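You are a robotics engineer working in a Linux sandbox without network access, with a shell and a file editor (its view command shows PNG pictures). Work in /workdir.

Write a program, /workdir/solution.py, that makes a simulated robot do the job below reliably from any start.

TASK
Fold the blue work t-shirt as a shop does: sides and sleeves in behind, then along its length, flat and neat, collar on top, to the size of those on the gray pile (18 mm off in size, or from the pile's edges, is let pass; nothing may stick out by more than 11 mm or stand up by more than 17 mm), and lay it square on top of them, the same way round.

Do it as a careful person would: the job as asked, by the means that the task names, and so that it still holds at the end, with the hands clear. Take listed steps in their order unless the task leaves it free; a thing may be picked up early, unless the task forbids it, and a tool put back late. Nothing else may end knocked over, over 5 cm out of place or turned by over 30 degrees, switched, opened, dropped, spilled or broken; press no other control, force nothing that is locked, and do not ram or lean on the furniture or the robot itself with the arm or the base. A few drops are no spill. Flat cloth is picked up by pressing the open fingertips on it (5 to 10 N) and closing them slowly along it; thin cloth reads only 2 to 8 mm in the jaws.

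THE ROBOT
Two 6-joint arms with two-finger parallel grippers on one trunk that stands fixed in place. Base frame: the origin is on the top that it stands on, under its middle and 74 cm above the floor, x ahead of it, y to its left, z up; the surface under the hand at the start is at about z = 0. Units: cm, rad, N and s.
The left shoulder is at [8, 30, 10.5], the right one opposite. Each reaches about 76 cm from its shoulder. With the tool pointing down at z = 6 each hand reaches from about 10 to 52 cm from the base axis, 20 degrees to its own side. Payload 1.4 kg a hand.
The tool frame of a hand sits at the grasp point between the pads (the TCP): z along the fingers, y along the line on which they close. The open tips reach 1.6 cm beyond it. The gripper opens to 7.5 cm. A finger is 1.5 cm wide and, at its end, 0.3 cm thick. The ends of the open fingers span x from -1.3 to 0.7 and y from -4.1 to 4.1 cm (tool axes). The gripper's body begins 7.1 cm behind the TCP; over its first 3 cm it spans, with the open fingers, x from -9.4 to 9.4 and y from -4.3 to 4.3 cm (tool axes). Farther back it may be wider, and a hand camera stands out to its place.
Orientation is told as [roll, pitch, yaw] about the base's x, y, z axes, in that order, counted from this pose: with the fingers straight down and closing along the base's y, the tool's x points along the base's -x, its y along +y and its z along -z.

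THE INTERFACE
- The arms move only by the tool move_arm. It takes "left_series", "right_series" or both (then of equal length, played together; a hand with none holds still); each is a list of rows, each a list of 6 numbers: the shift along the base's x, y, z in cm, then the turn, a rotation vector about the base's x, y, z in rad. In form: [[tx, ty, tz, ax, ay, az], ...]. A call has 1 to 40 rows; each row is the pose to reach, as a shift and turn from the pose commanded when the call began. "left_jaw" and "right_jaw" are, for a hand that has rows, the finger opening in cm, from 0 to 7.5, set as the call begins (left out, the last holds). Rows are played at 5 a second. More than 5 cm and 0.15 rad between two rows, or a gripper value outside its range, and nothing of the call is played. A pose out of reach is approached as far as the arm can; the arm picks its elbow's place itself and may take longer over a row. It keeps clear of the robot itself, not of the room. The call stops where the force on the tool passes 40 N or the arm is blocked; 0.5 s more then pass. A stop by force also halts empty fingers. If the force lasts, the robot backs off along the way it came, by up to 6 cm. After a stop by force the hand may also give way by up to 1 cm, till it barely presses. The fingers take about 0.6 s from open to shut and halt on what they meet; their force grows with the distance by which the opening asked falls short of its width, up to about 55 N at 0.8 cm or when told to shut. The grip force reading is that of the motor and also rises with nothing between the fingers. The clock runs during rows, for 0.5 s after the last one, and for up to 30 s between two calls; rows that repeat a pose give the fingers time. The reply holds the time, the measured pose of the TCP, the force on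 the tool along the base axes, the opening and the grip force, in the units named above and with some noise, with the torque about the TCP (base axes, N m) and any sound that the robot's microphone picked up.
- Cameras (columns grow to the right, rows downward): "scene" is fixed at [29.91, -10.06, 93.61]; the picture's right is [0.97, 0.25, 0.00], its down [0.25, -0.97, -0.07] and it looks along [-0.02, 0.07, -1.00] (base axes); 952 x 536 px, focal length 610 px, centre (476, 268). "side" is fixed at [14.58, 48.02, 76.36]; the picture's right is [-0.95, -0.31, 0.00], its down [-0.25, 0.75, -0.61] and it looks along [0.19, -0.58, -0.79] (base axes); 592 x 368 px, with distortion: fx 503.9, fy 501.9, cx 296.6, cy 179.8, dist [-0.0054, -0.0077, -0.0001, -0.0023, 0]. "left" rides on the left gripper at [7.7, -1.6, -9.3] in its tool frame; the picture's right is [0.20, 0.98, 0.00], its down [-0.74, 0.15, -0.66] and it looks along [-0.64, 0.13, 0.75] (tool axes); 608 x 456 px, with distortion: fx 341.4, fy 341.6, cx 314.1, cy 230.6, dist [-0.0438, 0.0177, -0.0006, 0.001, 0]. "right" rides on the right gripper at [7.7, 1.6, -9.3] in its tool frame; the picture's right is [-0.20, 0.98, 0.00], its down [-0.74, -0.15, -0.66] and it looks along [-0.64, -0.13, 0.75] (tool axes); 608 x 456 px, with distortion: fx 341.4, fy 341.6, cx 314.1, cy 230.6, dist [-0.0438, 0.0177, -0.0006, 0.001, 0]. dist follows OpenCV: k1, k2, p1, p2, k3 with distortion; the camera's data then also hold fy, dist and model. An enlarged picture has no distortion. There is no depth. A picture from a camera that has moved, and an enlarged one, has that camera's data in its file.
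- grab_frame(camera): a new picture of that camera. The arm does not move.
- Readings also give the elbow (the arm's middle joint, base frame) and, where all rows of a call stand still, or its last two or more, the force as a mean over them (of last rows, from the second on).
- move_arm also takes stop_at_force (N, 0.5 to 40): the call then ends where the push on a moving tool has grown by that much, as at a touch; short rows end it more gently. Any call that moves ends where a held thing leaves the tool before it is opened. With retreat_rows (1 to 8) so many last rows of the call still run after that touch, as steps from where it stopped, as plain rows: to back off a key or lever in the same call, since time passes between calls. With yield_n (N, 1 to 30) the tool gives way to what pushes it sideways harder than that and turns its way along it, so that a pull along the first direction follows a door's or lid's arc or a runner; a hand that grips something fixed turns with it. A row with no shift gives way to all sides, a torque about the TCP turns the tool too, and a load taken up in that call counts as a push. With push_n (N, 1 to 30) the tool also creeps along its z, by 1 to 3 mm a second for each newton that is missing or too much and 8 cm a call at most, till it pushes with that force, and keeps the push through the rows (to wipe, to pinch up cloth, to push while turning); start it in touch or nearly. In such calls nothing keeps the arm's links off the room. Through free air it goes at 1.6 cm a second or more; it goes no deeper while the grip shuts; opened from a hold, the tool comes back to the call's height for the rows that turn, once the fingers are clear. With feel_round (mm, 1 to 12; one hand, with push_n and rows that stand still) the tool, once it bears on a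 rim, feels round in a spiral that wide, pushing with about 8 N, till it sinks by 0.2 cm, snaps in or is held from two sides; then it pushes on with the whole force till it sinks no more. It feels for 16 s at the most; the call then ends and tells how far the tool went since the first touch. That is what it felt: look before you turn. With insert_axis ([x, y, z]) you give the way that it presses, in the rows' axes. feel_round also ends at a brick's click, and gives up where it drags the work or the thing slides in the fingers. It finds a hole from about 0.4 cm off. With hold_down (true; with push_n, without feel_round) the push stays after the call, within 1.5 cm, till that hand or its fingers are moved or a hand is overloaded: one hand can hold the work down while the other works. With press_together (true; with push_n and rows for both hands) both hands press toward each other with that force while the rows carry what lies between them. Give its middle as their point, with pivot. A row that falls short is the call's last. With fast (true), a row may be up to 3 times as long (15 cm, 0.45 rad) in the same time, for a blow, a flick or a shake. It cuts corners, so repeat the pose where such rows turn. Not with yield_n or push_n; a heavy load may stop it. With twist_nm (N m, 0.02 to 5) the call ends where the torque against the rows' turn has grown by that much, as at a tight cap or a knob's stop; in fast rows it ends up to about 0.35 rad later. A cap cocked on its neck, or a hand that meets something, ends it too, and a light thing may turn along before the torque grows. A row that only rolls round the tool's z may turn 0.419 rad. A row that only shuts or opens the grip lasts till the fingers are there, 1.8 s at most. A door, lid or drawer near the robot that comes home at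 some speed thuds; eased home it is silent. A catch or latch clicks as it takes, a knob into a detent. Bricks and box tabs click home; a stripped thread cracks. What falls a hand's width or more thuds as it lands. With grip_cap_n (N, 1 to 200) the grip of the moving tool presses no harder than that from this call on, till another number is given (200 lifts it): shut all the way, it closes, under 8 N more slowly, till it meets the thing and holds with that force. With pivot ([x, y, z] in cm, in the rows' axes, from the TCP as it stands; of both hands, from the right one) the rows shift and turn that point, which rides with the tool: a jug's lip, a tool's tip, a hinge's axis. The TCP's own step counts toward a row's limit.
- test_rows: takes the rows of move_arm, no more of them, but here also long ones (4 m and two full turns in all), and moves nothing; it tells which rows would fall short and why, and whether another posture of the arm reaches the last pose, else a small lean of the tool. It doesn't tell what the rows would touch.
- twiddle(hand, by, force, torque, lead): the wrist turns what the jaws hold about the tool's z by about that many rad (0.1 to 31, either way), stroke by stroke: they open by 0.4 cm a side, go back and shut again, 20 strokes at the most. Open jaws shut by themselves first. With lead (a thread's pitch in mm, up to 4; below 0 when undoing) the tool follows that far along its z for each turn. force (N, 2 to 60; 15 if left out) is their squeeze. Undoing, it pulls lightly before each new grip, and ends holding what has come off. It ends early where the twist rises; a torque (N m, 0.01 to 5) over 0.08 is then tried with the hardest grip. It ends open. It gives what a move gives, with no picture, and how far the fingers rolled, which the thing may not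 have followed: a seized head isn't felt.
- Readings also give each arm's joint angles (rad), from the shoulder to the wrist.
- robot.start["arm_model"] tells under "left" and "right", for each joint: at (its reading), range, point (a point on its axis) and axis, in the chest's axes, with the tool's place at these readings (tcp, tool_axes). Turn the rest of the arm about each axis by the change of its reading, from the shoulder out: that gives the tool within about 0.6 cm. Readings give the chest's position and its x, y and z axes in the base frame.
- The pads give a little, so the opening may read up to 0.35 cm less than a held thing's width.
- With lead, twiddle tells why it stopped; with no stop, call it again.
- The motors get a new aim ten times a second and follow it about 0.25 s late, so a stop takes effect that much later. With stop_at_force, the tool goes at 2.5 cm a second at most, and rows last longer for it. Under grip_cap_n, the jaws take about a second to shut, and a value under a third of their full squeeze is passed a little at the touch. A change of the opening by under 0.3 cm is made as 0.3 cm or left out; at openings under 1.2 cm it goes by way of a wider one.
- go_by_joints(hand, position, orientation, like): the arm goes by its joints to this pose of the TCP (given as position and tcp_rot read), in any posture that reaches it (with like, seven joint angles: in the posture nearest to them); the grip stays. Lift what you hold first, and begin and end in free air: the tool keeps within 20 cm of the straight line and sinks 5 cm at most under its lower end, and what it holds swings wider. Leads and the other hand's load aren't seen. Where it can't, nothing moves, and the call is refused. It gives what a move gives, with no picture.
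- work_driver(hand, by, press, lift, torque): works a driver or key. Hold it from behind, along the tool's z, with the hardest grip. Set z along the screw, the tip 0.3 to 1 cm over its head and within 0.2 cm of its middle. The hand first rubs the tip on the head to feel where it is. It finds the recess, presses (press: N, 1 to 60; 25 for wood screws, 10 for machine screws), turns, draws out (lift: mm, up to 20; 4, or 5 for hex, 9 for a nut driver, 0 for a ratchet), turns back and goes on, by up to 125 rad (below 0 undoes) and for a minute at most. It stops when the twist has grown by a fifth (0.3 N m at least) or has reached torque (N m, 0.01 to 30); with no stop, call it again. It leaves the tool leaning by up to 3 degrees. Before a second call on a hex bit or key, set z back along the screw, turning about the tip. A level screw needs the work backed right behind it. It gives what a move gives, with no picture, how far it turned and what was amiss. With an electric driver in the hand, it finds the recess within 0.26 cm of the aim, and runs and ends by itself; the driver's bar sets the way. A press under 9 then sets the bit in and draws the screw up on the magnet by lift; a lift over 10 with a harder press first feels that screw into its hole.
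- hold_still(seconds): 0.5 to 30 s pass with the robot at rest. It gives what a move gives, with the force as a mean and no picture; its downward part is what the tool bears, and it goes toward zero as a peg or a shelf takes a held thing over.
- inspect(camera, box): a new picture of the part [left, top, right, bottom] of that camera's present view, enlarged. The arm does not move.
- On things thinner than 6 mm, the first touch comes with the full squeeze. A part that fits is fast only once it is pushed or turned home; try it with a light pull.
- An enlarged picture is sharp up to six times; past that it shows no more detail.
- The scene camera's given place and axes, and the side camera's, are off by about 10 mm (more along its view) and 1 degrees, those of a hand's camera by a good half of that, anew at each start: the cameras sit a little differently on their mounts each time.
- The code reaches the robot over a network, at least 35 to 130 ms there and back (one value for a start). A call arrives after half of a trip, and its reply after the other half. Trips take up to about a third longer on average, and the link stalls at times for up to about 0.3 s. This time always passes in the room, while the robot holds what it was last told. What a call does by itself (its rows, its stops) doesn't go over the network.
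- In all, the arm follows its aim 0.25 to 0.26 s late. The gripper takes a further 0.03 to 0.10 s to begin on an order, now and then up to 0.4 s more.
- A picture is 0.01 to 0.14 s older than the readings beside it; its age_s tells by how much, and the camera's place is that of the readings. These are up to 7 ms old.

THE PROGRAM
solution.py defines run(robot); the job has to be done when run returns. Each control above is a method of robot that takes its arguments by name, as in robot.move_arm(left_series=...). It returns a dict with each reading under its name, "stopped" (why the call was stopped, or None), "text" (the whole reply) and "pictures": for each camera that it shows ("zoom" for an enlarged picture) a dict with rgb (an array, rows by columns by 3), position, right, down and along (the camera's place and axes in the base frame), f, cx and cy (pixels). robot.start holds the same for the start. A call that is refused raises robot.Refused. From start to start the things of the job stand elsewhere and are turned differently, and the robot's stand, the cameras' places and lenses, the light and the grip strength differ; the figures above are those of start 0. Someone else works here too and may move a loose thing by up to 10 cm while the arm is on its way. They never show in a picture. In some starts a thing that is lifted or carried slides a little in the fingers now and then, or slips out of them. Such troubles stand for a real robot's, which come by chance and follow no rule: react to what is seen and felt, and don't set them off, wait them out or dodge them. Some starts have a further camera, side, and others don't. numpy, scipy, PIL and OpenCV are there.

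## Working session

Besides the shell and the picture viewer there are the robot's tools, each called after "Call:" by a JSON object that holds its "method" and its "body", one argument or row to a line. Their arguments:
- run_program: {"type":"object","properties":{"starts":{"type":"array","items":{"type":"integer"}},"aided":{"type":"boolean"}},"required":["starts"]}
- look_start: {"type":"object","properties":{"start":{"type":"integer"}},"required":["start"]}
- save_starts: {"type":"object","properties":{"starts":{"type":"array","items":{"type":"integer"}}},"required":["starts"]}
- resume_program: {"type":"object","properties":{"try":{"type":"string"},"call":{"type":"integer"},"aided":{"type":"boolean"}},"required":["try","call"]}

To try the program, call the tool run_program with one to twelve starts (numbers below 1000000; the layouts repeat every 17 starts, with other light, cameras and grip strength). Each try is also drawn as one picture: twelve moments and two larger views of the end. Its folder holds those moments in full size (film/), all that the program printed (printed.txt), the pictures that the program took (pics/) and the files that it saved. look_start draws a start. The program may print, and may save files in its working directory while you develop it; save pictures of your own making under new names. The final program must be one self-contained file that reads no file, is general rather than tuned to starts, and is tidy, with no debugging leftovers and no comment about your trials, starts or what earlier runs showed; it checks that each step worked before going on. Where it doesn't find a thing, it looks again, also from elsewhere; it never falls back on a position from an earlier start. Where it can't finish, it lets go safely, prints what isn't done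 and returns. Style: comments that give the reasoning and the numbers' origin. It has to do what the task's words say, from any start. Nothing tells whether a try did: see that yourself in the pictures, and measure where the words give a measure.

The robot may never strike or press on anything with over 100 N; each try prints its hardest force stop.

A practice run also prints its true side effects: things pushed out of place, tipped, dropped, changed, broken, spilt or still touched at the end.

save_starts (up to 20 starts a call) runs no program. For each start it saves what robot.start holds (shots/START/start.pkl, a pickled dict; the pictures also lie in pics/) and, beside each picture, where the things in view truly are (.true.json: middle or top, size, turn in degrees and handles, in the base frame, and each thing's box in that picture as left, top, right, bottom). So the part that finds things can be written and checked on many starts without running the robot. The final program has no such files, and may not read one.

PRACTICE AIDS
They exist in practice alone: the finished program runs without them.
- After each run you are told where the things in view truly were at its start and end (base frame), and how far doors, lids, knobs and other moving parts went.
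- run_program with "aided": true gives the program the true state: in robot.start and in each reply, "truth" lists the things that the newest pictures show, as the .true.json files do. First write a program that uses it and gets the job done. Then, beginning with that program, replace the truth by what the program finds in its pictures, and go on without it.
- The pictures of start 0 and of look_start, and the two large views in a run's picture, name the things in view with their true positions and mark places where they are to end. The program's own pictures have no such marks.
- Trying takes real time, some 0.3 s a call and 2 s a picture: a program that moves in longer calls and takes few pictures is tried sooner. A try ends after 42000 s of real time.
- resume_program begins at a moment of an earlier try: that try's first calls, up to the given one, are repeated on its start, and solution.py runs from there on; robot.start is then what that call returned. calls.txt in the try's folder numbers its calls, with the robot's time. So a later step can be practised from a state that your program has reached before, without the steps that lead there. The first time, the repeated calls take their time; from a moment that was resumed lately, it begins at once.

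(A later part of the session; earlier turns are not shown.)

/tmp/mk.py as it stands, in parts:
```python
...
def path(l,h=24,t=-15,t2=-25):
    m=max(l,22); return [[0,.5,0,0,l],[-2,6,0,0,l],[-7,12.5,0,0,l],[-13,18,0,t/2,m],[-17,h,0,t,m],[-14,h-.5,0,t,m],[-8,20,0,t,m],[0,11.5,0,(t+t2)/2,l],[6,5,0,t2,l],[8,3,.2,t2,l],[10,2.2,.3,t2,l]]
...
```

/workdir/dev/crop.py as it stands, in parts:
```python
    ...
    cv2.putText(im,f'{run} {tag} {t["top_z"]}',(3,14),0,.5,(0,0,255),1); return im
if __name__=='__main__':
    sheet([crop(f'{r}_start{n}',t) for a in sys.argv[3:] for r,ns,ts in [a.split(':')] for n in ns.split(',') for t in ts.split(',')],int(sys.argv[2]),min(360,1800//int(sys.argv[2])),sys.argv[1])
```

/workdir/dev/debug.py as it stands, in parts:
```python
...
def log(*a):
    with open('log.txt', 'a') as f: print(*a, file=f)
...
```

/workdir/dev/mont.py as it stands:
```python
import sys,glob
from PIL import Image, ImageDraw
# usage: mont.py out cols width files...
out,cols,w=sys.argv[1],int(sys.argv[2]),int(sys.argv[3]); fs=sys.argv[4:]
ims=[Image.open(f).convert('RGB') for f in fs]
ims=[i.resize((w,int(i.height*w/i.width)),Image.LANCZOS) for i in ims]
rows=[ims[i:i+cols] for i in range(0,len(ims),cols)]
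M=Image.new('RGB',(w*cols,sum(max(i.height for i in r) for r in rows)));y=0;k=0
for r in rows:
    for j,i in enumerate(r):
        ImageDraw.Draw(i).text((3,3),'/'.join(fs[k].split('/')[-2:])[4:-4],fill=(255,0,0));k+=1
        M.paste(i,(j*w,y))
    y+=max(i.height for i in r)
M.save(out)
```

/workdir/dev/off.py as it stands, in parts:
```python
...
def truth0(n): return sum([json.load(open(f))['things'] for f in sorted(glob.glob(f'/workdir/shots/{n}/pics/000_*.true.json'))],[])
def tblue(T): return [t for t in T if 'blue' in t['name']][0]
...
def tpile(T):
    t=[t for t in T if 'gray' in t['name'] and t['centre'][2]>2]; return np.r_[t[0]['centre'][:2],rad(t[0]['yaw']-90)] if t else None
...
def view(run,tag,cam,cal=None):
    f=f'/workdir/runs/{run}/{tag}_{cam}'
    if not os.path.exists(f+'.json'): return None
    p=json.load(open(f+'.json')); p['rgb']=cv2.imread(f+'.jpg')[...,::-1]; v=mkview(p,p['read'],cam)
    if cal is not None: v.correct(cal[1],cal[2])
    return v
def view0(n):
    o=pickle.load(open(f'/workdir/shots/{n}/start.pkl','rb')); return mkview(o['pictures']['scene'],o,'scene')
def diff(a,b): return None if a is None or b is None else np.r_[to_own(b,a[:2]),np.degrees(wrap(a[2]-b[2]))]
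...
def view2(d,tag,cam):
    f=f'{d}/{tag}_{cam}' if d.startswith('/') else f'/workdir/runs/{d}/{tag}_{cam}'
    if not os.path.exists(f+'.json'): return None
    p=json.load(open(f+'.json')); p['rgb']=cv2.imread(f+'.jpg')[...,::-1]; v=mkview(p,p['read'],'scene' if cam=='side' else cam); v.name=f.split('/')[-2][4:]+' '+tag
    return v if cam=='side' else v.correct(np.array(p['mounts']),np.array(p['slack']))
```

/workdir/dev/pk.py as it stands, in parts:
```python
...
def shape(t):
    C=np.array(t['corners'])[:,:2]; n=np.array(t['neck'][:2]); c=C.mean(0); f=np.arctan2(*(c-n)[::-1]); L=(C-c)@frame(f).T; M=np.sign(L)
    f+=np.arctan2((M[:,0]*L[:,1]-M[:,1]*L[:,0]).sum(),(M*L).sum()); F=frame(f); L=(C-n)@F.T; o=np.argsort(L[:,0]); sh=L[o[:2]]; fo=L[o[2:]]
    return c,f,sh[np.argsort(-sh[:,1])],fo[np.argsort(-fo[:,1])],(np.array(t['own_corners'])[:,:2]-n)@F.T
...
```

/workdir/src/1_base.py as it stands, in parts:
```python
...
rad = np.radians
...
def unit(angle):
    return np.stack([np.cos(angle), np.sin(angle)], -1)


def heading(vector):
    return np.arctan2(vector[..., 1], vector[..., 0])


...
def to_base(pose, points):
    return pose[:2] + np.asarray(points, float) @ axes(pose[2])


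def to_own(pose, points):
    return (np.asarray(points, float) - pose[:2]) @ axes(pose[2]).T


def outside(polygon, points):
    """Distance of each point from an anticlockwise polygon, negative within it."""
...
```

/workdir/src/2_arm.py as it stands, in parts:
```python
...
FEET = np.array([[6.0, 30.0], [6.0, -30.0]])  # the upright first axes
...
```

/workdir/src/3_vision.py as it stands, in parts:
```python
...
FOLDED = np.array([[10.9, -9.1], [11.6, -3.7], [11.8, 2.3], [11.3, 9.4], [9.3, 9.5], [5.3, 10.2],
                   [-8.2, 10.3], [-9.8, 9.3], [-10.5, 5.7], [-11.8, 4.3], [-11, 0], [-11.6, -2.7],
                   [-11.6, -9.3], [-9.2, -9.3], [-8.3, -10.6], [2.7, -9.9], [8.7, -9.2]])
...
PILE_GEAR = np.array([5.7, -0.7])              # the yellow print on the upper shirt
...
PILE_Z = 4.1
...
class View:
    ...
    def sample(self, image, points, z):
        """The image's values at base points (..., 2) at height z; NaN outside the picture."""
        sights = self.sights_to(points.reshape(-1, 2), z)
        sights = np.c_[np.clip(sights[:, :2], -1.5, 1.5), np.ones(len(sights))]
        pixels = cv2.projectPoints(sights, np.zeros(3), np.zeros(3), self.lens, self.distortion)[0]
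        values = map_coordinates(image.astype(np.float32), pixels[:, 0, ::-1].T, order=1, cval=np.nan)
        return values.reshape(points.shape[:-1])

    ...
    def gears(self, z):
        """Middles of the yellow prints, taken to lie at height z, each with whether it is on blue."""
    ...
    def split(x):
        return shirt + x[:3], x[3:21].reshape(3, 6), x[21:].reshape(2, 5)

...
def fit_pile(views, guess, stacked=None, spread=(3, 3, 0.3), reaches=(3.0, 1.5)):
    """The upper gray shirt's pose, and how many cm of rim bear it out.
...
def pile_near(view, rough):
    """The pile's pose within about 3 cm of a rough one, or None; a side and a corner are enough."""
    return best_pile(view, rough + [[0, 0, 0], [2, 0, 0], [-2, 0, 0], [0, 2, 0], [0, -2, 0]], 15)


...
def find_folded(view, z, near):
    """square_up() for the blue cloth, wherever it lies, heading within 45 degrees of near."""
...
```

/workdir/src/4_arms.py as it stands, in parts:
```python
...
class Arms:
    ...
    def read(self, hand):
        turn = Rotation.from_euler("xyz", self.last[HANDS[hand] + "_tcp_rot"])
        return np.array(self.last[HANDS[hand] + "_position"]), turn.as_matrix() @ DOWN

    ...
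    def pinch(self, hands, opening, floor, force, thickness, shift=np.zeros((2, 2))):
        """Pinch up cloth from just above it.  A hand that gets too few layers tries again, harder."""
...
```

View /tmp/m.png

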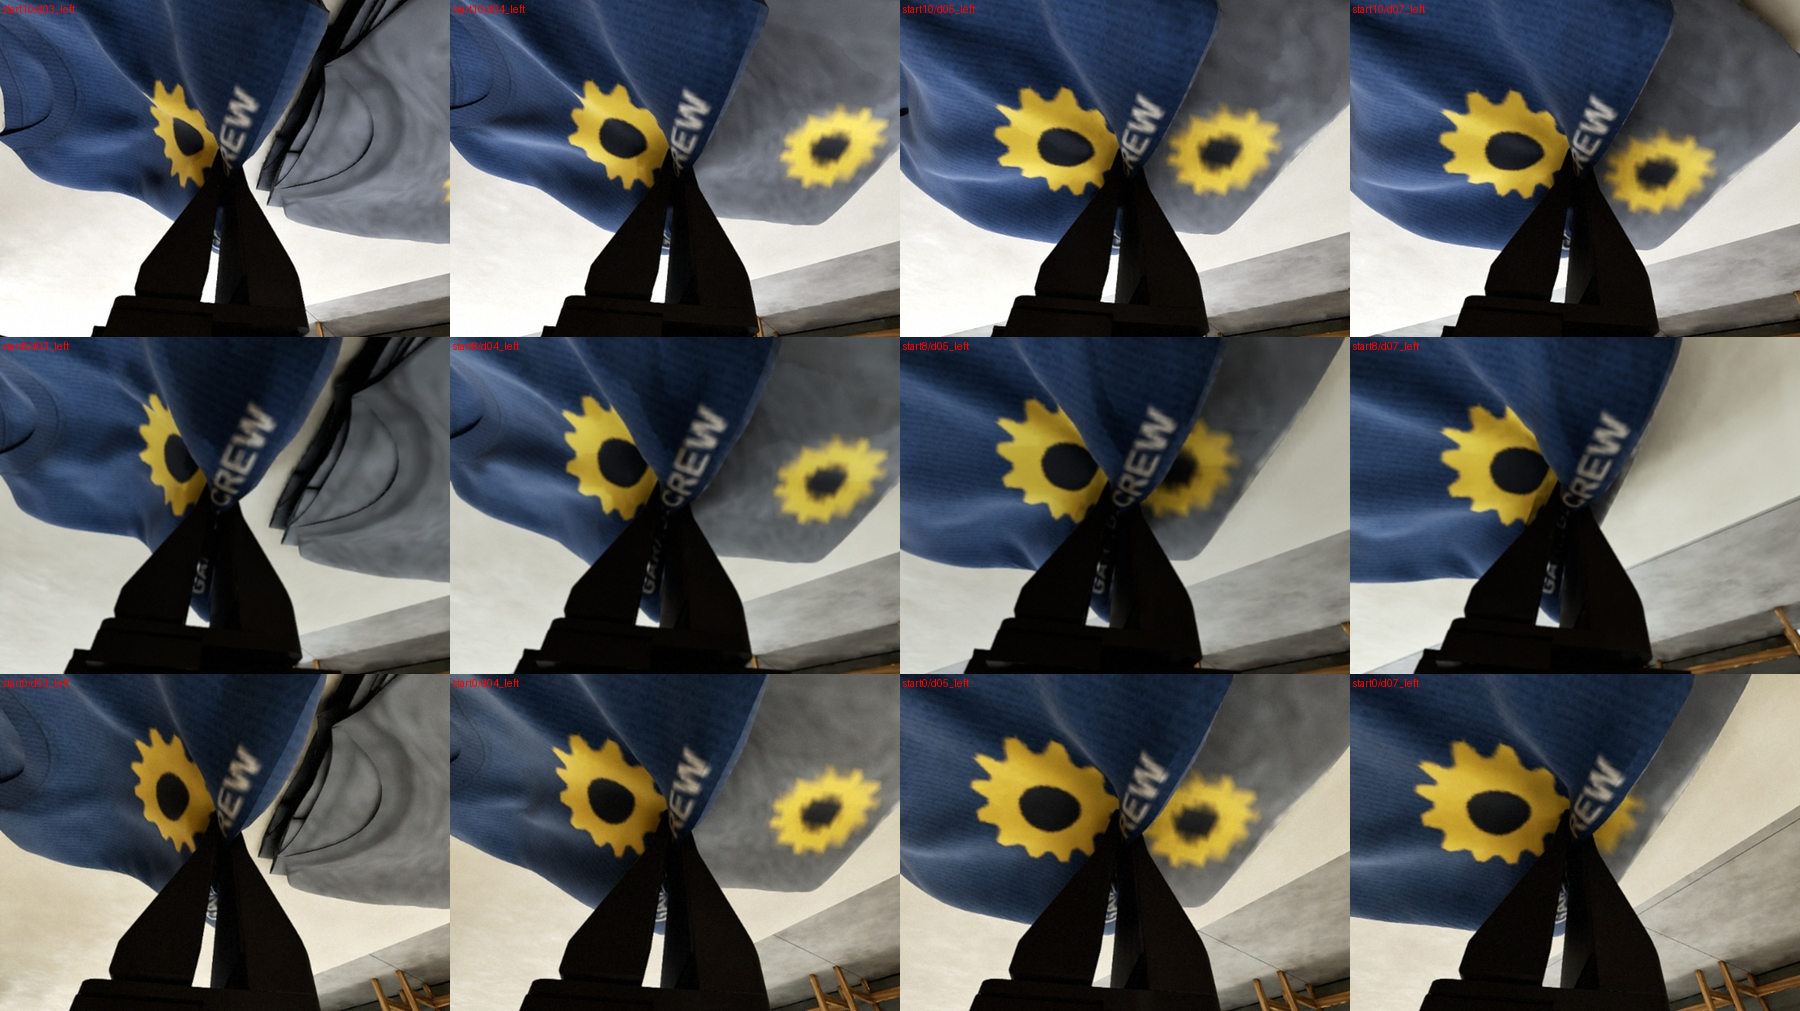

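View /tmp/m2.png

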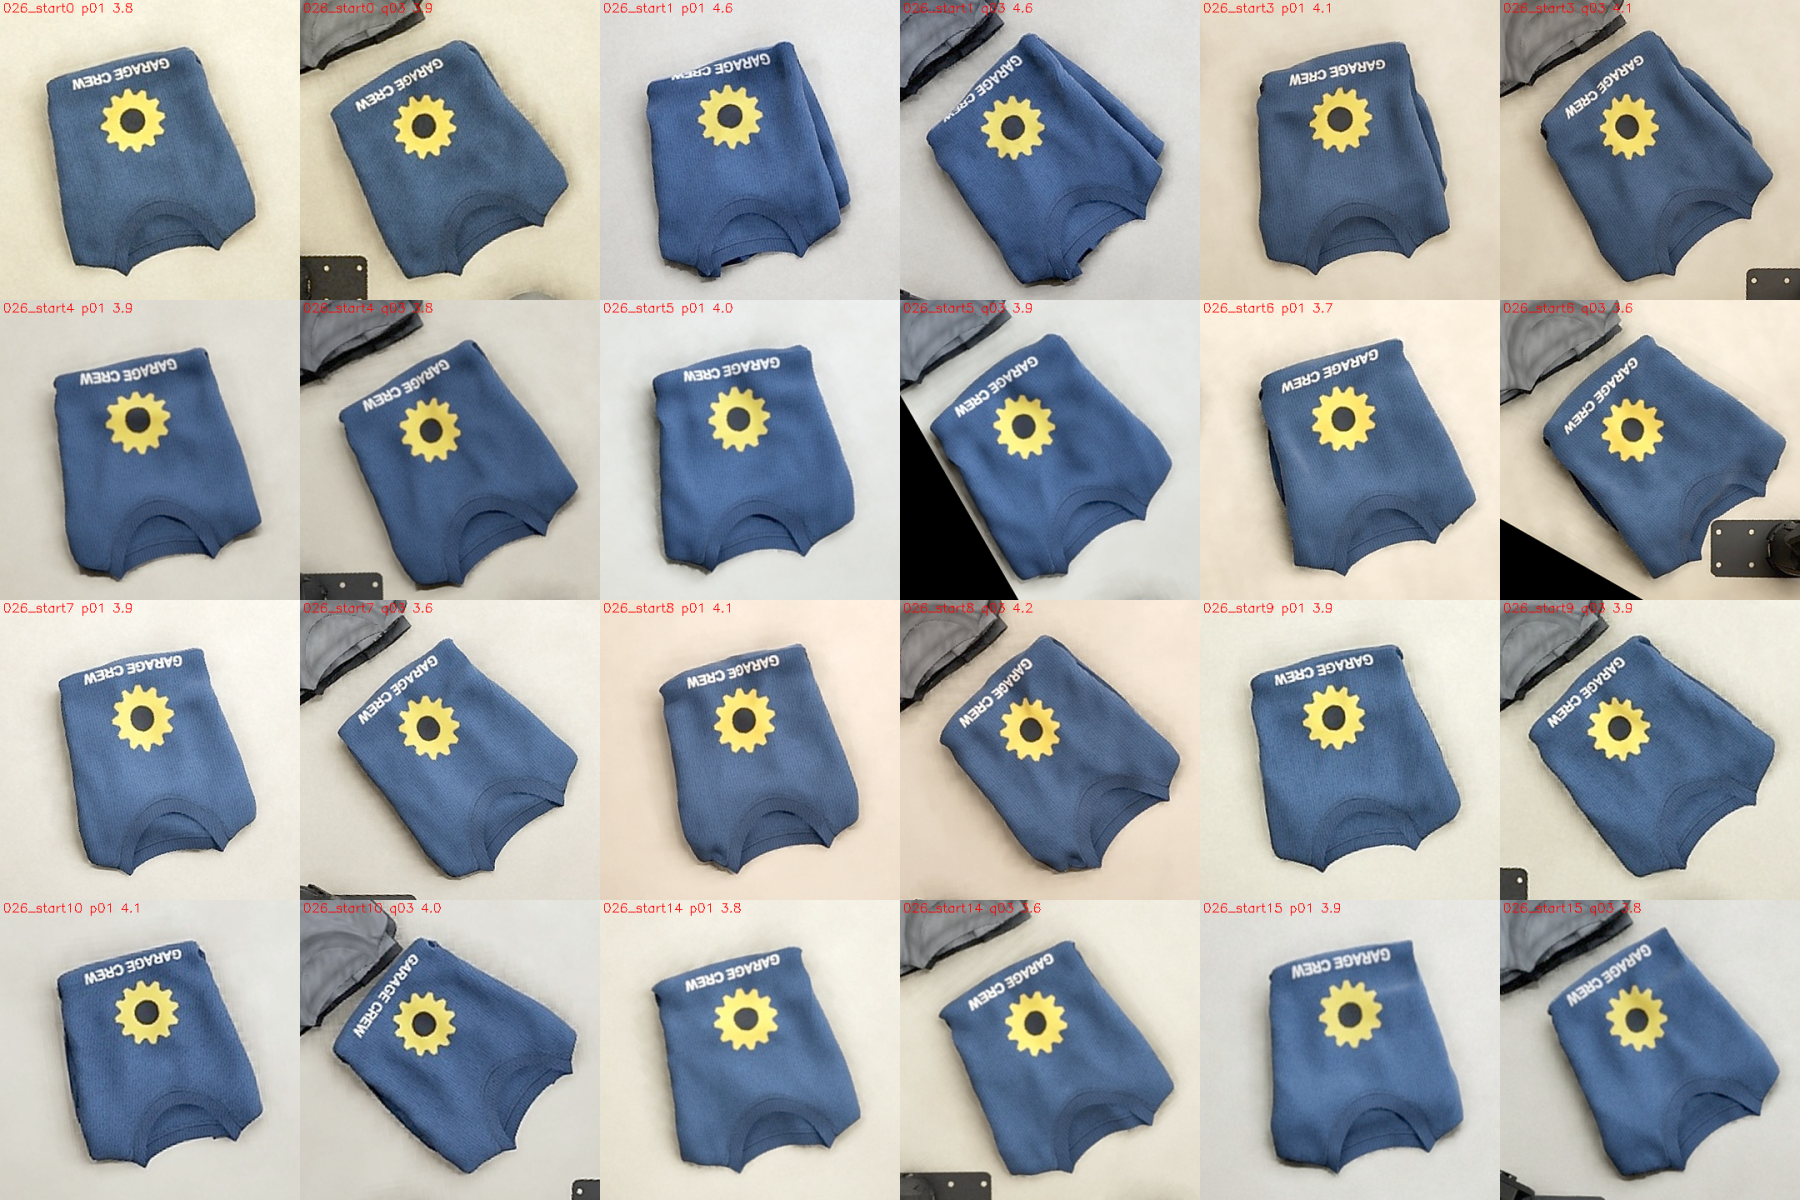

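```bash
cd /workdir; cat > /tmp/a1.py <<'E'
exec(open('/workdir/dev/off.py').read())
sys.path.insert(0,'/workdir/dev'); import pk
for n in [0,1,3,4,6,7,8,9,10,14,15]:
    r=f'026_start{n}'; L=open(f'runs/{r}/log.txt').read()
    m=re.search(r'\] d go<set_jaws<pinch.*\n\s+left \[(.*?)\]',L); h=np.array(m[1].split(),float)
    v=view2(r,'d01','scene'); t=tblue(v.truth); c,f,*_=pk.shape(t); P=np.r_[c,f]; p0=tpile(v.truth)
    fd=find_folded(v,1.2,p0[2])[0]
    v2=view2(r,'e03','scene'); c2,f2,*_=pk.shape(tblue(v2.truth)); 
    g=[g for g,b in v.gears(1.8) if b][0]; g2=[g for g,b in v2.gears(6) if b][0]
    nk=np.array(t['neck'][:2]); nk2=np.array(tblue(v2.truth)['neck'][:2]); cm=np.array(t['centre'][:2]); cm2=np.array(tblue(v2.truth)['centre'][:2])
    print(n,'hand',to_own(P,h[:2]),'cm',to_own(P,t['centre'][:2]),'scene',diff(fd,P),'dhead %.1f %.1f'%(np.degrees(f2-f),np.degrees(heading(cm2-nk2)-heading(cm-nk))),'rel %.1f'%np.degrees(f2-p0[2]),'neck y',[round(float(to_own(p0,tblue(view2(r,k,'scene').truth)['neck'][:2])[1]),1) for k in 'd01 d03 d04 d05 d06 d07 e03'.split()],'front y %.1f'%to_own(p0,c2+10*unit(f2))[1])
E
timeout 300 python3 /tmp/a1.py
```

```text
0 hand [10.4  1.1] cm [ 0.3 -0. ] scene [-0.4  0.9  0.7] dhead -6.1 -7.3 rel -7.1 neck y [-0.7, -0.4, 0.3, 1.3, 1.7, 1.7, 1.6] front y -1.0
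1 hand [9.9 1. ] cm [ 0.  -0.8] scene [-1.1  0.3  4.1] dhead -0.3 -13.2 rel -4.8 neck y [1.5, 2.7, 4.6, 5.2, 4.8, 4.7, 4.7] front y -1.3Traceback (most recent call last):
  File "/tmp/a1.py", line 7, in <module>
    fd=find_folded(v,1.2,p0[2])[0]
                         ~~^^^
TypeError: 'NoneType' object is not subscriptable
```

```bash
cd /workdir; python3 dev/mont.py /tmp/m.png 3 600 runs/026_start{1,3,4,8,14,15,0}/f03_left.jpg runs/026_start{7,9}/f02_left.jpg
```

```text
(no output)
```

View /tmp/m.png

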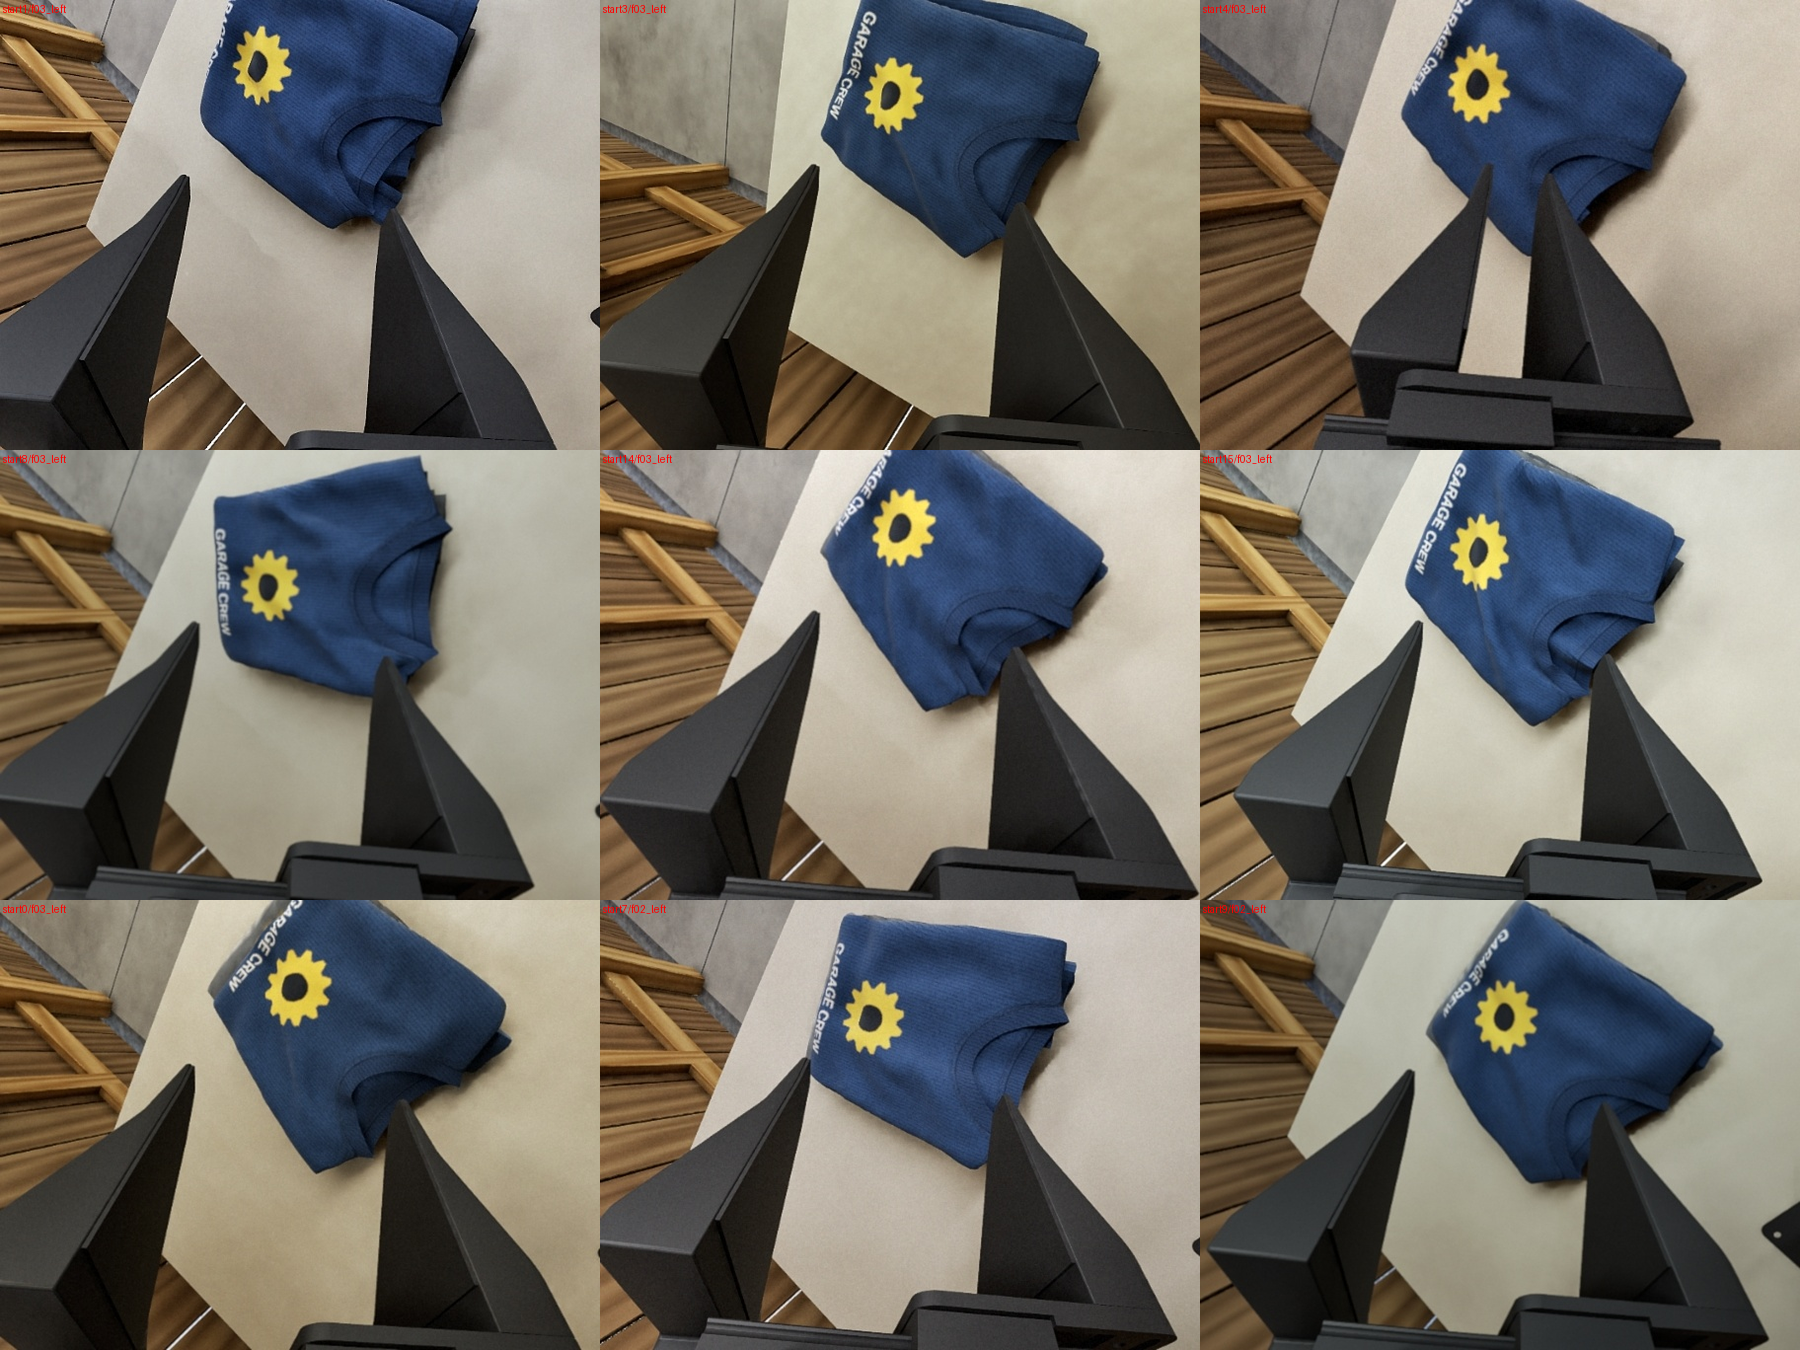

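```bash
cd /workdir; sed -i 's/p0=tpile(v.truth)/m=re.findall(r"PILE q\\w+ \\[([-\\d.]+), ([-\\d.]+), [23].\\d\\] ([-\\d.]+)",L)[-1]; p0=np.array(m,float)*[1,1,np.pi\/180]/' /tmp/a1.py; timeout 300 python3 /tmp/a1.py
```

```text
0 hand [10.4  1.1] cm [ 0.3 -0. ] scene [-0.4  0.9  0.7] dhead -6.1 -7.3 rel -7.1 neck y [-0.7, -0.4, 0.3, 1.3, 1.7, 1.7, 1.6] front y -1.0
1 hand [9.9 1. ] cm [ 0.  -0.8] scene [-1.1  0.3  4.1] dhead -0.3 -13.2 rel -4.8 neck y [1.5, 2.7, 4.6, 5.2, 4.8, 4.7, 4.7] front y -1.3
3 hand [10.5 -0.1] cm [ 0.6 -0.3] scene [-0.4 -0.   1.7] dhead -3.4 -3.6 rel -4.2 neck y [0.3, 0.9, 1.9, 2.6, 2.4, 2.4, 2.4] front y 0.3
4 hand [9.2 0.8] cm [0.2 0.1] scene [-1.7  0.4  1.9] dhead -7.5 -9.7 rel -8.7 neck y [0.1, 1.3, 3.1, 3.4, 3.3, 3.3, 3.3] front y -1.1
6 hand [ 9.2 -1.1] cm [-0.1  0.1] scene [-1.1 -0.7 -0.9] dhead -17.3 -15.3 rel -6.8 neck y [-2.1, 0.1, 1.8, 1.6, 1.6, 1.5, 1.5] front y -0.1
7 hand [10.1  0.3] cm [0.7 0.3] scene [-0.8  0.4  0.2] dhead -2.7 -2.0 rel -2.6 neck y [-0.4, 0.0, 0.8, 1.2, 1.0, 1.0, 0.8] front y -0.5
8 hand [ 9.6 -0.5] cm [0.7 0. ] scene [-0.7 -0.3 -1.8] dhead 0.1 0.2 rel 1.4 neck y [-0.6, -0.4, 0.1, -0.2, -0.1, -0.2, -0.2] front y -0.3
9 hand [10.1  0.6] cm [-0.   0.1] scene [-0.7  0.5  0.7] dhead -5.8 -5.2 rel -6.6 neck y [0.5, 1.5, 2.6, 2.7, 2.5, 2.4, 2.4] front y -1.1
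10 hand [ 9.8 -0.5] cm [-0.   0.1] scene [-0.6  0.2 -3.3] dhead -4.0 -4.4 rel -2.3 neck y [-1.9, -1.2, -0.4, -0.3, 0.1, 0.2, 0.2] front y -0.2
14 hand [9.6 0.2] cm [ 0.3 -0.3] scene [-1.1 -0.1  1.1] dhead -2.5 -5.8 rel -2.9 neck y [-1.8, -1.1, -0.0, 1.0, 0.5, 0.4, 0.5] front y -0.5
15 hand [ 9.4 -0.9] cm [ 0.1 -0.1] scene [-0.9 -0.7 -1.2] dhead 1.5 1.4 rel -0.1 neck y [-0.4, -0.3, -0.4, -0.5, -0.5, -0.3, -0.4] front y 0.2
```

```bash
cd /workdir; cat > /tmp/a2.py <<'E'
exec(open('/workdir/dev/off.py').read())
def tp(r,tag):
    L=open(f'/workdir/runs/{r}/log.txt').read(); order='sabcgpqdefz'; key=lambda t:(order.index(t[0]),int(t[1:]))
    m=[m for m in re.findall(r"PILE (\w+) \[([-\d.]+), ([-\d.]+), [23].\d\] ([-\d.]+)",L) if key(m[0])<=key(tag)][-1]; return np.array(m[1:],float)*[1,1,np.pi/180]
if __name__=='__main__':
 for n in [0,1,3,4,6,7,8,9,10,14,15]:
    r=f'026_start{n}'; v=view2(r,'d01','scene'); p0=pile_near(v,tp(r,'d01')); e0=diff(p0,tp(r,'d01')); ps=p0; pl=p0
    print(n,'scene err',e0)
    for tag in 'd03 d04 d05 d06 d07'.split():
        t=tp(r,tag); s=view2(r,tag,'scene'); l=view2(r,tag,'left')
        ps,a=fit_pile([s],ps,p0,(2,.7,.08),(3,1.5,1)); pl,b=fit_pile([l],pl,p0,(2,1,.08),(4,2,1))
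        g=[to_own(t,g)-PILE_GEAR for g,ob in l.gears(PILE_Z) if np.linalg.norm(to_own(t,g)-PILE_GEAR)<4]
        print('   ',tag,'moved',diff(t,tp(r,'d01')),'scene',diff(ps,t)-e0,round(a),'left',diff(pl,t),round(b),g)
E
timeout 500 python3 /tmp/a2.py
```

```text
0 scene err [-0.16  0.9   0.19]
    d03 moved [0. 0. 0.] scene [-0.19  0.06 -0.77] 48 left [ 0.05  0.49 -1.38] 29 []
    d04 moved [0. 0. 0.] scene [-0.15  0.   -0.48] 19 left [-0.32  0.41 -1.09] 23 [array([-0.12,  1.06])]
    d05 moved [ 2.18 -0.37 -4.  ] scene [-2.21  0.05  2.51] 20 left [-0.83  0.02  3.06] 12 [array([0.28, 0.97])]
    d06 moved [ 3.17 -0.44 -5.  ] scene [-3.17 -0.09  2.12] 20 left [-0.62 -0.32  3.52] 10 [array([1.53, 0.88])]
    d07 moved [ 3.17 -0.44 -5.  ] scene [-3.   -0.11  0.64] 27 left [-0.39 -0.32  2.3 ] 10 []
1 scene err [-0.26  1.23 -0.51]
    d03 moved [0. 0. 0.] scene [ 0.14 -0.12  0.06] 1 left [-0.56  1.11 -1.69] 26 []
    d04 moved [ 0.14  0.01 -1.  ] scene [-0.03 -0.13  0.99] 7 left [-1.36  0.72 -1.68] 18 [array([-1.1 ,  0.79])]
    d05 moved [ 0.57 -0.1  -2.  ] scene [-0.41 -0.12  1.93] 7 left [-1.26  0.51 -1.17] 17 [array([-0.21,  0.56])]
    d06 moved [ 1.01 -0.21 -3.  ] scene [-1.73  0.54  3.05] 7 left [-1.39  0.42 -0.34] 6 [array([-3.12, -1.15])]
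    d07 moved [ 2.32 -0.69 -7.  ] scene [-2.55  0.5   7.68] 6 left [-2.78  0.64  3.66] 0 [array([-2.36, -0.54])]
3 scene err [ 0.11  0.27 -0.37]
    d03 moved [0. 0. 0.] scene [-0.07  0.05 -0.38] 39 left [ 0.69 -0.58 -1.98] 13 []
    d04 moved [0. 0. 0.] scene [-0.1   0.1  -0.72] 12 left [ 0.46 -0.74 -1.89] 18 [array([0.45, 0.17])]
    d05 moved [ 1.16 -0.08 -1.  ] scene [-1.08 -0.02  0.42] 3 left [ 0.01 -0.99 -0.96] 14 [array([ 1.37, -0.04])]
    d06 moved [ 1.16 -0.08 -1.  ] scene [-0.97 -0.13  0.43] 2 left [-0.07 -0.92 -1.7 ] 11 []
    d07 moved [ 1.16 -0.08 -1.  ] scene [-0.78 -0.24  0.93] 10 left [-0.18 -0.87 -1.73] 1 [array([-2.62,  0.16])]
4 scene err [-1.62  0.74  0.96]
    d03 moved [0. 0. 0.] scene [-0.14  0.07 -0.06] 1 left [-1.07  1.08  0.72] 15 []
    d04 moved [0. 0. 0.] scene [ 0.09 -0.09  0.24] 11 left [-1.33  0.93  0.37] 17 [array([-0.96,  1.28])]
    d05 moved [0.14 0.04 0.  ] scene [ 0.03 -0.16  0.24] 18 left [-0.99  0.69  0.73] 15 [array([0.31, 0.89])]
    d06 moved [0.14 0.04 0.  ] scene [ 0.1  -0.16  0.33] 20 left [-0.77  0.6   0.69] 10 []
    d07 moved [0.14 0.04 0.  ] scene [ 0.13 -0.06  1.17] 27 left [-0.53  0.5   0.59] 4 [array([-2.64, -1.12])]
6 scene err [-0.54 -0.34 -0.97]
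    d03 moved [0. 0. 0.] scene [-0.29 -0.09 -0.19] 41 left [-0.56 -0.52 -2.53] 20 []
    d04 moved [0. 0. 0.] scene [-0.35 -0.08 -0.03] 24 left [-1.11 -0.37 -1.31] 23 [array([-0.85,  0.26])]
    d05 moved [ 1.53 -0.62 -5.  ] scene [-1.66  0.14  5.13] 3 left [-1.14 -0.57  3.71] 11 [array([-0.17,  0.32])]
    d06 moved [ 2.96 -1.04 -8.  ] scene [-2.87 -0.07  8.04] 3 left [-1.31 -0.85  6.81] 6 [array([1.58, 0.54])]
    d07 moved [  3.72  -1.34 -10.  ] scene [-2.54 -0.39  8.74] 18 left [-0.98 -1.06  8.71] 5 []
7 scene err [-0.47  0.28  0.15]
    d03 moved [0. 0. 0.] scene [-0.2   0.12 -0.84] 27 left [-0.18  0.21 -1.39] 29 []
    d04 moved [0. 0. 0.] scene [-0.   -0.14 -0.49] 4 left [-0.4   0.23 -1.29] 18 [array([-0.37,  0.39])]
    d05 moved [ 1.08 -0.1  -1.  ] scene [-0.84 -0.32  0.5 ] 7 left [-0.49 -0.2  -0.47] 15 [array([0.22, 0.66])]
    d06 moved [ 2.23 -0.26 -2.  ] scene [-1.71 -0.51  1.3 ] 10 left [-0.3  -0.72 -0.4 ] 13 [array([1.9 , 0.69])]
    d07 moved [ 2.23 -0.26 -2.  ] scene [-1.87 -0.52  0.54] 15 left [-0.1  -0.78 -1.35] 13 [array([-3.5 , -0.65])]
8 scene err [-0.49 -0.44 -0.63]
    d03 moved [0. 0. 0.] scene [-0.14  0.04 -0.71] 34 left [-0.09 -0.32 -2.15] 29 []
    d04 moved [0. 0. 0.] scene [ 0.04 -0.17 -0.47] 15 left [-0.52 -0.15 -1.66] 19 [array([-0.38,  0.35])]
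    d05 moved [0. 0. 0.] scene [ 0.04 -0.16 -0.44] 16 left [-0.42 -0.19 -2.16] 18 [array([0.28, 0.55])]
    d06 moved [0. 0. 0.] scene [ 0.16 -0.2  -0.29] 15 left [-0.39 -0.2  -2.48] 15 []
    d07 moved [0. 0. 0.] scene [ 0.32 -0.21 -0.01] 28 left [-0.24 -0.29 -2.54] 4 [array([-1.63, -0.73])]
9 scene err [ 0.06 -0.09 -0.86]
    d03 moved [0. 0. 0.] scene [-0.13  0.   -0.57] 39 left [ 0.56 -0.34 -2.74] 18 []
    d04 moved [ 0.71 -0.12 -1.  ] scene [-0.71 -0.02  0.63] 16 left [-0.22 -0.12 -1.2 ] 20 [array([-0.13,  0.36])]
    d05 moved [ 1.85 -0.22 -1.  ] scene [-1.76 -0.02  0.41] 22 left [-0.49 -0.54 -1.51] 15 [array([0.14, 0.67])]
    d06 moved [ 1.85 -0.22 -1.  ] scene [-1.9   0.02  0.6 ] 15 left [-0.39 -0.55 -2.5 ] 16 [array([1.89, 0.63])]
    d07 moved [ 1.92 -0.15 -1.  ] scene [-2.05 -0.09  0.32] 18 left [-0.41 -0.64 -2.8 ] 13 [array([-3.53, -0.27])]
10 scene err [-0.22 -0.76 -1.73]
    d03 moved [0. 0. 0.] scene [-0.15  0.01 -0.44] 68 left [-0.02 -1.24 -4.05] 27 []
    d04 moved [ 0.99 -0.16 -1.  ] scene [-0.29 -0.43  0.08] 9 left [-0.6  -1.05 -1.84] 20 [array([-0.32, -0.59])]
    d05 moved [ 3.67 -0.49 -3.  ] scene [-3.16  0.    1.98] 13 left [-3.82 -0.54  0.14] 1 [array([ 0.  , -0.25])]
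    d06 moved [ 7.48 -0.98 -7.  ] scene [-6.64 -0.53  4.78] 18 left [-8.08 -0.46  3.84] 4 [array([0.21, 0.05])]
    d07 moved [ 9.03 -1.01 -8.  ] scene [-7.91 -0.97  4.67] 15 left [-9.61 -0.79  4.84] 0 [array([0.13, 0.04])]
14 scene err [-0.86  0.44  1.2 ]
    d03 moved [0. 0. 0.] scene [-0.17  0.01 -0.42] 46 left [-0.32  0.53  0.17] 18 []
    d04 moved [0. 0. 0.] scene [-0.03 -0.05 -0.21] 15 left [-0.89  0.39 -0.54] 16 [array([-0.71,  0.73])]
    d05 moved [ 1.34 -0.26 -2.  ] scene [-1.04 -0.03  1.37] 21 left [-0.99  0.14  1.6 ] 13 [array([-0.24,  0.75])]
    d06 moved [ 1.34 -0.26 -2.  ] scene [-0.85 -0.06  1.16] 21 left [-0.72  0.1   0.64] 12 []
    d07 moved [ 1.34 -0.26 -2.  ] scene [-0.8  -0.05  1.29] 22 left [-0.55  0.07 -0.03] 11 [array([-2.92, -0.79])]
15 scene err [-0.51 -0.84 -1.88]
    d03 moved [0. 0. 0.] scene [ 0.09 -0.05 -0.04] 0 left [-0.24 -0.53 -2.65] 18 []
    d04 moved [0. 0. 0.] scene [ 0.03 -0.01  0.01] 2 left [-0.75 -0.23 -2.28] 18 [array([-0.66, -0.33])]
    d05 moved [ 0.53 -0.11  0.  ] scene [-0.5   0.1   0.01] 0 left [-0.63 -0.35 -1.69] 15 [array([0.2 , 0.26])]
    d06 moved [ 0.53 -0.11  0.  ] scene [-1.68  0.73 -0.03] 10 left [-0.31 -0.49 -2.14] 15 [array([-3.8, -1.1])]
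    d07 moved [ 0.53 -0.11  0.  ] scene [-0.84  0.23  0.35] 10 left [-0.14 -0.57 -2.14] 4 [array([-1.45, -0.76])]
```

```bash
cd /workdir; cp -r src old/src026; cat > /tmp/a3.py <<'E'
exec(open('/workdir/dev/off.py').read())
BEHIND=28.5
PL=np.array([[2.5, 20], [9.7, 20], [9.7, 40], [2.5, 40]])
def ahead(p,d): return np.r_[to_base(p,[d,0]),p[2]]
def search(pile,view,wv):
    tries=[]
    for pivot in (12,15,18,22):
        for swing in rad(np.arange(0,90,2)):
            pose=ahead(ahead(pile,pivot)+[0,0,swing],-pivot); sh=ahead(pose,-BEHIND); rim=to_base(sh,FOLDED)
            room=[outside(PL,abs(rim)).min()-3,outside(rim,np.zeros((1,2)))[0]-9,np.linalg.norm(sh[:2]-FEET[0])-22.5,50-np.linalg.norm(to_base(pose,[-5.5,-15])-FEET[0])]
            hid=np.isnan(view.sample(view.light,np.vstack([rim,to_base(pose,FOLDED)]),3)).mean()
            tries.append((swing*(pivot+15)-20*np.minimum(room,0).sum()+wv*hid,pivot,np.degrees(swing),pose,sh,np.array(room),hid))
    return min(tries,key=lambda t:t[0])
for n in range(40):
    v=view0(n); p=tpile(truth0(n))
    if p is None: p=tpile(truth0(n%17)); 
    if p is None: continue
    t=time.time(); a=search(p,v,0); b=search(p,v,40)
    print(n,p*[1,1,57],'|',a[1],round(a[2]),a[3]*[1,1,57],a[4][:2],a[5].round(),'hid %.2f'%a[6],'|',b[1],round(b[2]),'%.2f'%b[6],'%.2f'%(time.time()-t))
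E
timeout 500 python3 /tmp/a3.py
```

```text
0 [43.9  37.5  -9.95] | 12 44 [45.77 28.71 33.82] [22.14 12.77] [0. 5. 1. 3.] hid 0.00 | 12 44 0.00 0.29
1 [43.7 41.5 18.9] | 12 26 [46.56 36.92 44.77] [26.41 16.77] [ 1. 10.  2.  2.] hid 0.00 | 12 26 0.00 0.29
2 [48.3  37.5   6.96] | 12 26 [50.15 32.43 32.83] [26.24 16.9 ] [ 0. 11.  2.  1.] hid 0.06 | 15 24 0.00 0.28
3 [ 42.9   24.5  -13.93] | 12 36 [43.42 17.1  21.89] [16.99  6.43] [ 4. -2.  4.  2.] hid 0.00 | 12 36 0.00 0.28
4 [45.8  37.7  -6.96] | 12 42 [47.88 29.35 34.82] [24.53 13.01] [1. 7. 3. 1.] hid 0.00 | 12 42 0.00 0.29
5 [41.1  38.7  11.94] | 12 30 [43.92 33.17 41.78] [22.74 14.1 ] [1. 6. 1. 5.] hid 0.18 | 22 26 0.09 0.29
6 [ 37.7   22.2  -20.89] | 12 64 [40.13  9.72 42.78] [19.28 -9.72] [-0.  1. 19. -3.] hid 0.00 | 12 64 0.00 0.29
7 [44.1 41.  18.9] | 12 24 [46.67 36.72 42.78] [25.83 17.29] [ 0. 10.  1.  2.] hid 0.00 | 12 24 0.00 0.27
8 [44.6  41.4  27.86] | 12 16 [46.56 38.7  43.77] [26.06 18.9 ] [ 0. 11.  0.  3.] hid 0.00 | 12 16 0.00 0.26
9 [39.1  40.1  -5.97] | 12 48 [42.12 30.82 41.78] [20.94 11.75] [3. 3. 1. 6.] hid 0.06 | 15 44 0.00 0.26
10 [ 36.2   38.5  -21.89] | 12 74 [39.94 24.55 51.73] [22.39  2.09] [ 8.  0. 10.  4.] hid 0.00 | 12 74 0.00 0.26
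11 [45.2 38.1  0. ] | 12 36 [47.49 31.05 35.81] [24.43 14.29] [-0.  7.  2.  2.] hid 0.00 | 12 36 0.00 0.29
12 [41.9  39.7  14.92] | 12 28 [44.71 34.62 42.78] [23.87 15.18] [0. 7. 1. 4.] hid 0.00 | 12 28 0.00 0.30
13 [45.8  36.9  -6.96] | 12 42 [47.88 28.55 34.82] [24.53 12.21] [2. 6. 3. 1.] hid 0.00 | 12 42 0.00 0.29
14 [ 46.9   41.   -13.93] | 12 50 [48.84 31.04 35.81] [25.78 14.29] [1. 8. 3. 1.] hid 0.18 | 22 42 0.06 0.29
15 [47.3  43.   -4.97] | 12 40 [49.42 35.07 34.82] [26.08 18.72] [ 0. 12.  1.  1.] hid 0.00 | 12 40 0.00 0.23
16 [42.9  43.2  25.87] | 12 22 [45.66 39.54 47.75] [26.59 18.36] [ 1. 11.  1.  3.] hid 0.00 | 12 22 0.00 0.27
17 [43.9  37.5  -9.95] | 12 44 [45.77 28.71 33.82] [22.14 12.77] [0. 5. 1. 3.] hid 0.00 | 12 44 0.00 0.27
18 [43.7 41.5 18.9] | 12 26 [46.56 36.92 44.77] [26.41 16.77] [ 1. 10.  2.  2.] hid 0.00 | 12 26 0.00 0.26
19 [48.3  37.5   6.96] | 12 26 [50.15 32.43 32.83] [26.24 16.9 ] [ 0. 11.  2.  1.] hid 0.15 | 12 26 0.15 0.27
20 [ 42.9   24.5  -13.93] | 12 36 [43.42 17.1  21.89] [16.99  6.43] [ 4. -2.  4.  2.] hid 0.18 | 12 36 0.18 0.27
21 [45.8  37.7  -6.96] | 12 42 [47.88 29.35 34.82] [24.53 13.01] [1. 7. 3. 1.] hid 0.00 | 12 42 0.00 0.27
22 [41.1  38.7  11.94] | 12 30 [43.92 33.17 41.78] [22.74 14.1 ] [1. 6. 1. 5.] hid 0.00 | 12 30 0.00 0.30
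23 [ 37.7   22.2  -20.89] | 12 64 [40.13  9.72 42.78] [19.28 -9.72] [-0.  1. 19. -3.] hid 0.00 | 12 64 0.00 0.26
24 [44.1 41.  18.9] | 12 24 [46.67 36.72 42.78] [25.83 17.29] [ 0. 10.  1.  2.] hid 0.00 | 12 24 0.00 0.27
25 [44.6  41.4  27.86] | 12 16 [46.56 38.7  43.77] [26.06 18.9 ] [ 0. 11.  0.  3.] hid 0.00 | 12 16 0.00 0.29
26 [39.1  40.1  -5.97] | 12 48 [42.12 30.82 41.78] [20.94 11.75] [3. 3. 1. 6.] hid 0.00 | 12 48 0.00 0.30
27 [ 36.2   38.5  -21.89] | 12 74 [39.94 24.55 51.73] [22.39  2.09] [ 8.  0. 10.  4.] hid 0.00 | 12 74 0.00 0.29
28 [45.2 38.1  0. ] | 12 36 [47.49 31.05 35.81] [24.43 14.29] [-0.  7.  2.  2.] hid 0.03 | 12 36 0.03 0.29
29 [41.9  39.7  14.92] | 12 28 [44.71 34.62 42.78] [23.87 15.18] [0. 7. 1. 4.] hid 0.24 | 12 28 0.24 0.30
30 [45.8  36.9  -6.96] | 12 42 [47.88 28.55 34.82] [24.53 12.21] [2. 6. 3. 1.] hid 0.00 | 12 42 0.00 0.29
31 [ 46.9   41.   -13.93] | 12 50 [48.84 31.04 35.81] [25.78 14.29] [1. 8. 3. 1.] hid 0.00 | 12 50 0.00 0.27
32 [47.3  43.   -4.97] | 12 40 [49.42 35.07 34.82] [26.08 18.72] [ 0. 12.  1.  1.] hid 0.00 | 12 40 0.00 0.26
33 [42.9  43.2  25.87] | 12 22 [45.66 39.54 47.75] [26.59 18.36] [ 1. 11.  1.  3.] hid 0.00 | 12 22 0.00 0.26
34 [43.9  37.5  -9.95] | 12 44 [45.77 28.71 33.82] [22.14 12.77] [0. 5. 1. 3.] hid 0.00 | 12 44 0.00 0.26
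35 [43.7 41.5 18.9] | 12 26 [46.56 36.92 44.77] [26.41 16.77] [ 1. 10.  2.  2.] hid 0.00 | 12 26 0.00 0.26
36 [48.3  37.5   6.96] | 12 26 [50.15 32.43 32.83] [26.24 16.9 ] [ 0. 11.  2.  1.] hid 0.00 | 12 26 0.00 0.28
37 [ 42.9   24.5  -13.93] | 12 36 [43.42 17.1  21.89] [16.99  6.43] [ 4. -2.  4.  2.] hid 0.00 | 12 36 0.00 0.29
38 [45.8  37.7  -6.96] | 12 42 [47.88 29.35 34.82] [24.53 13.01] [1. 7. 3. 1.] hid 0.00 | 12 42 0.00 0.28
39 [41.1  38.7  11.94] | 12 30 [43.92 33.17 41.78] [22.74 14.1 ] [1. 6. 1. 5.] hid 0.00 | 12 30 0.00 0.29
```

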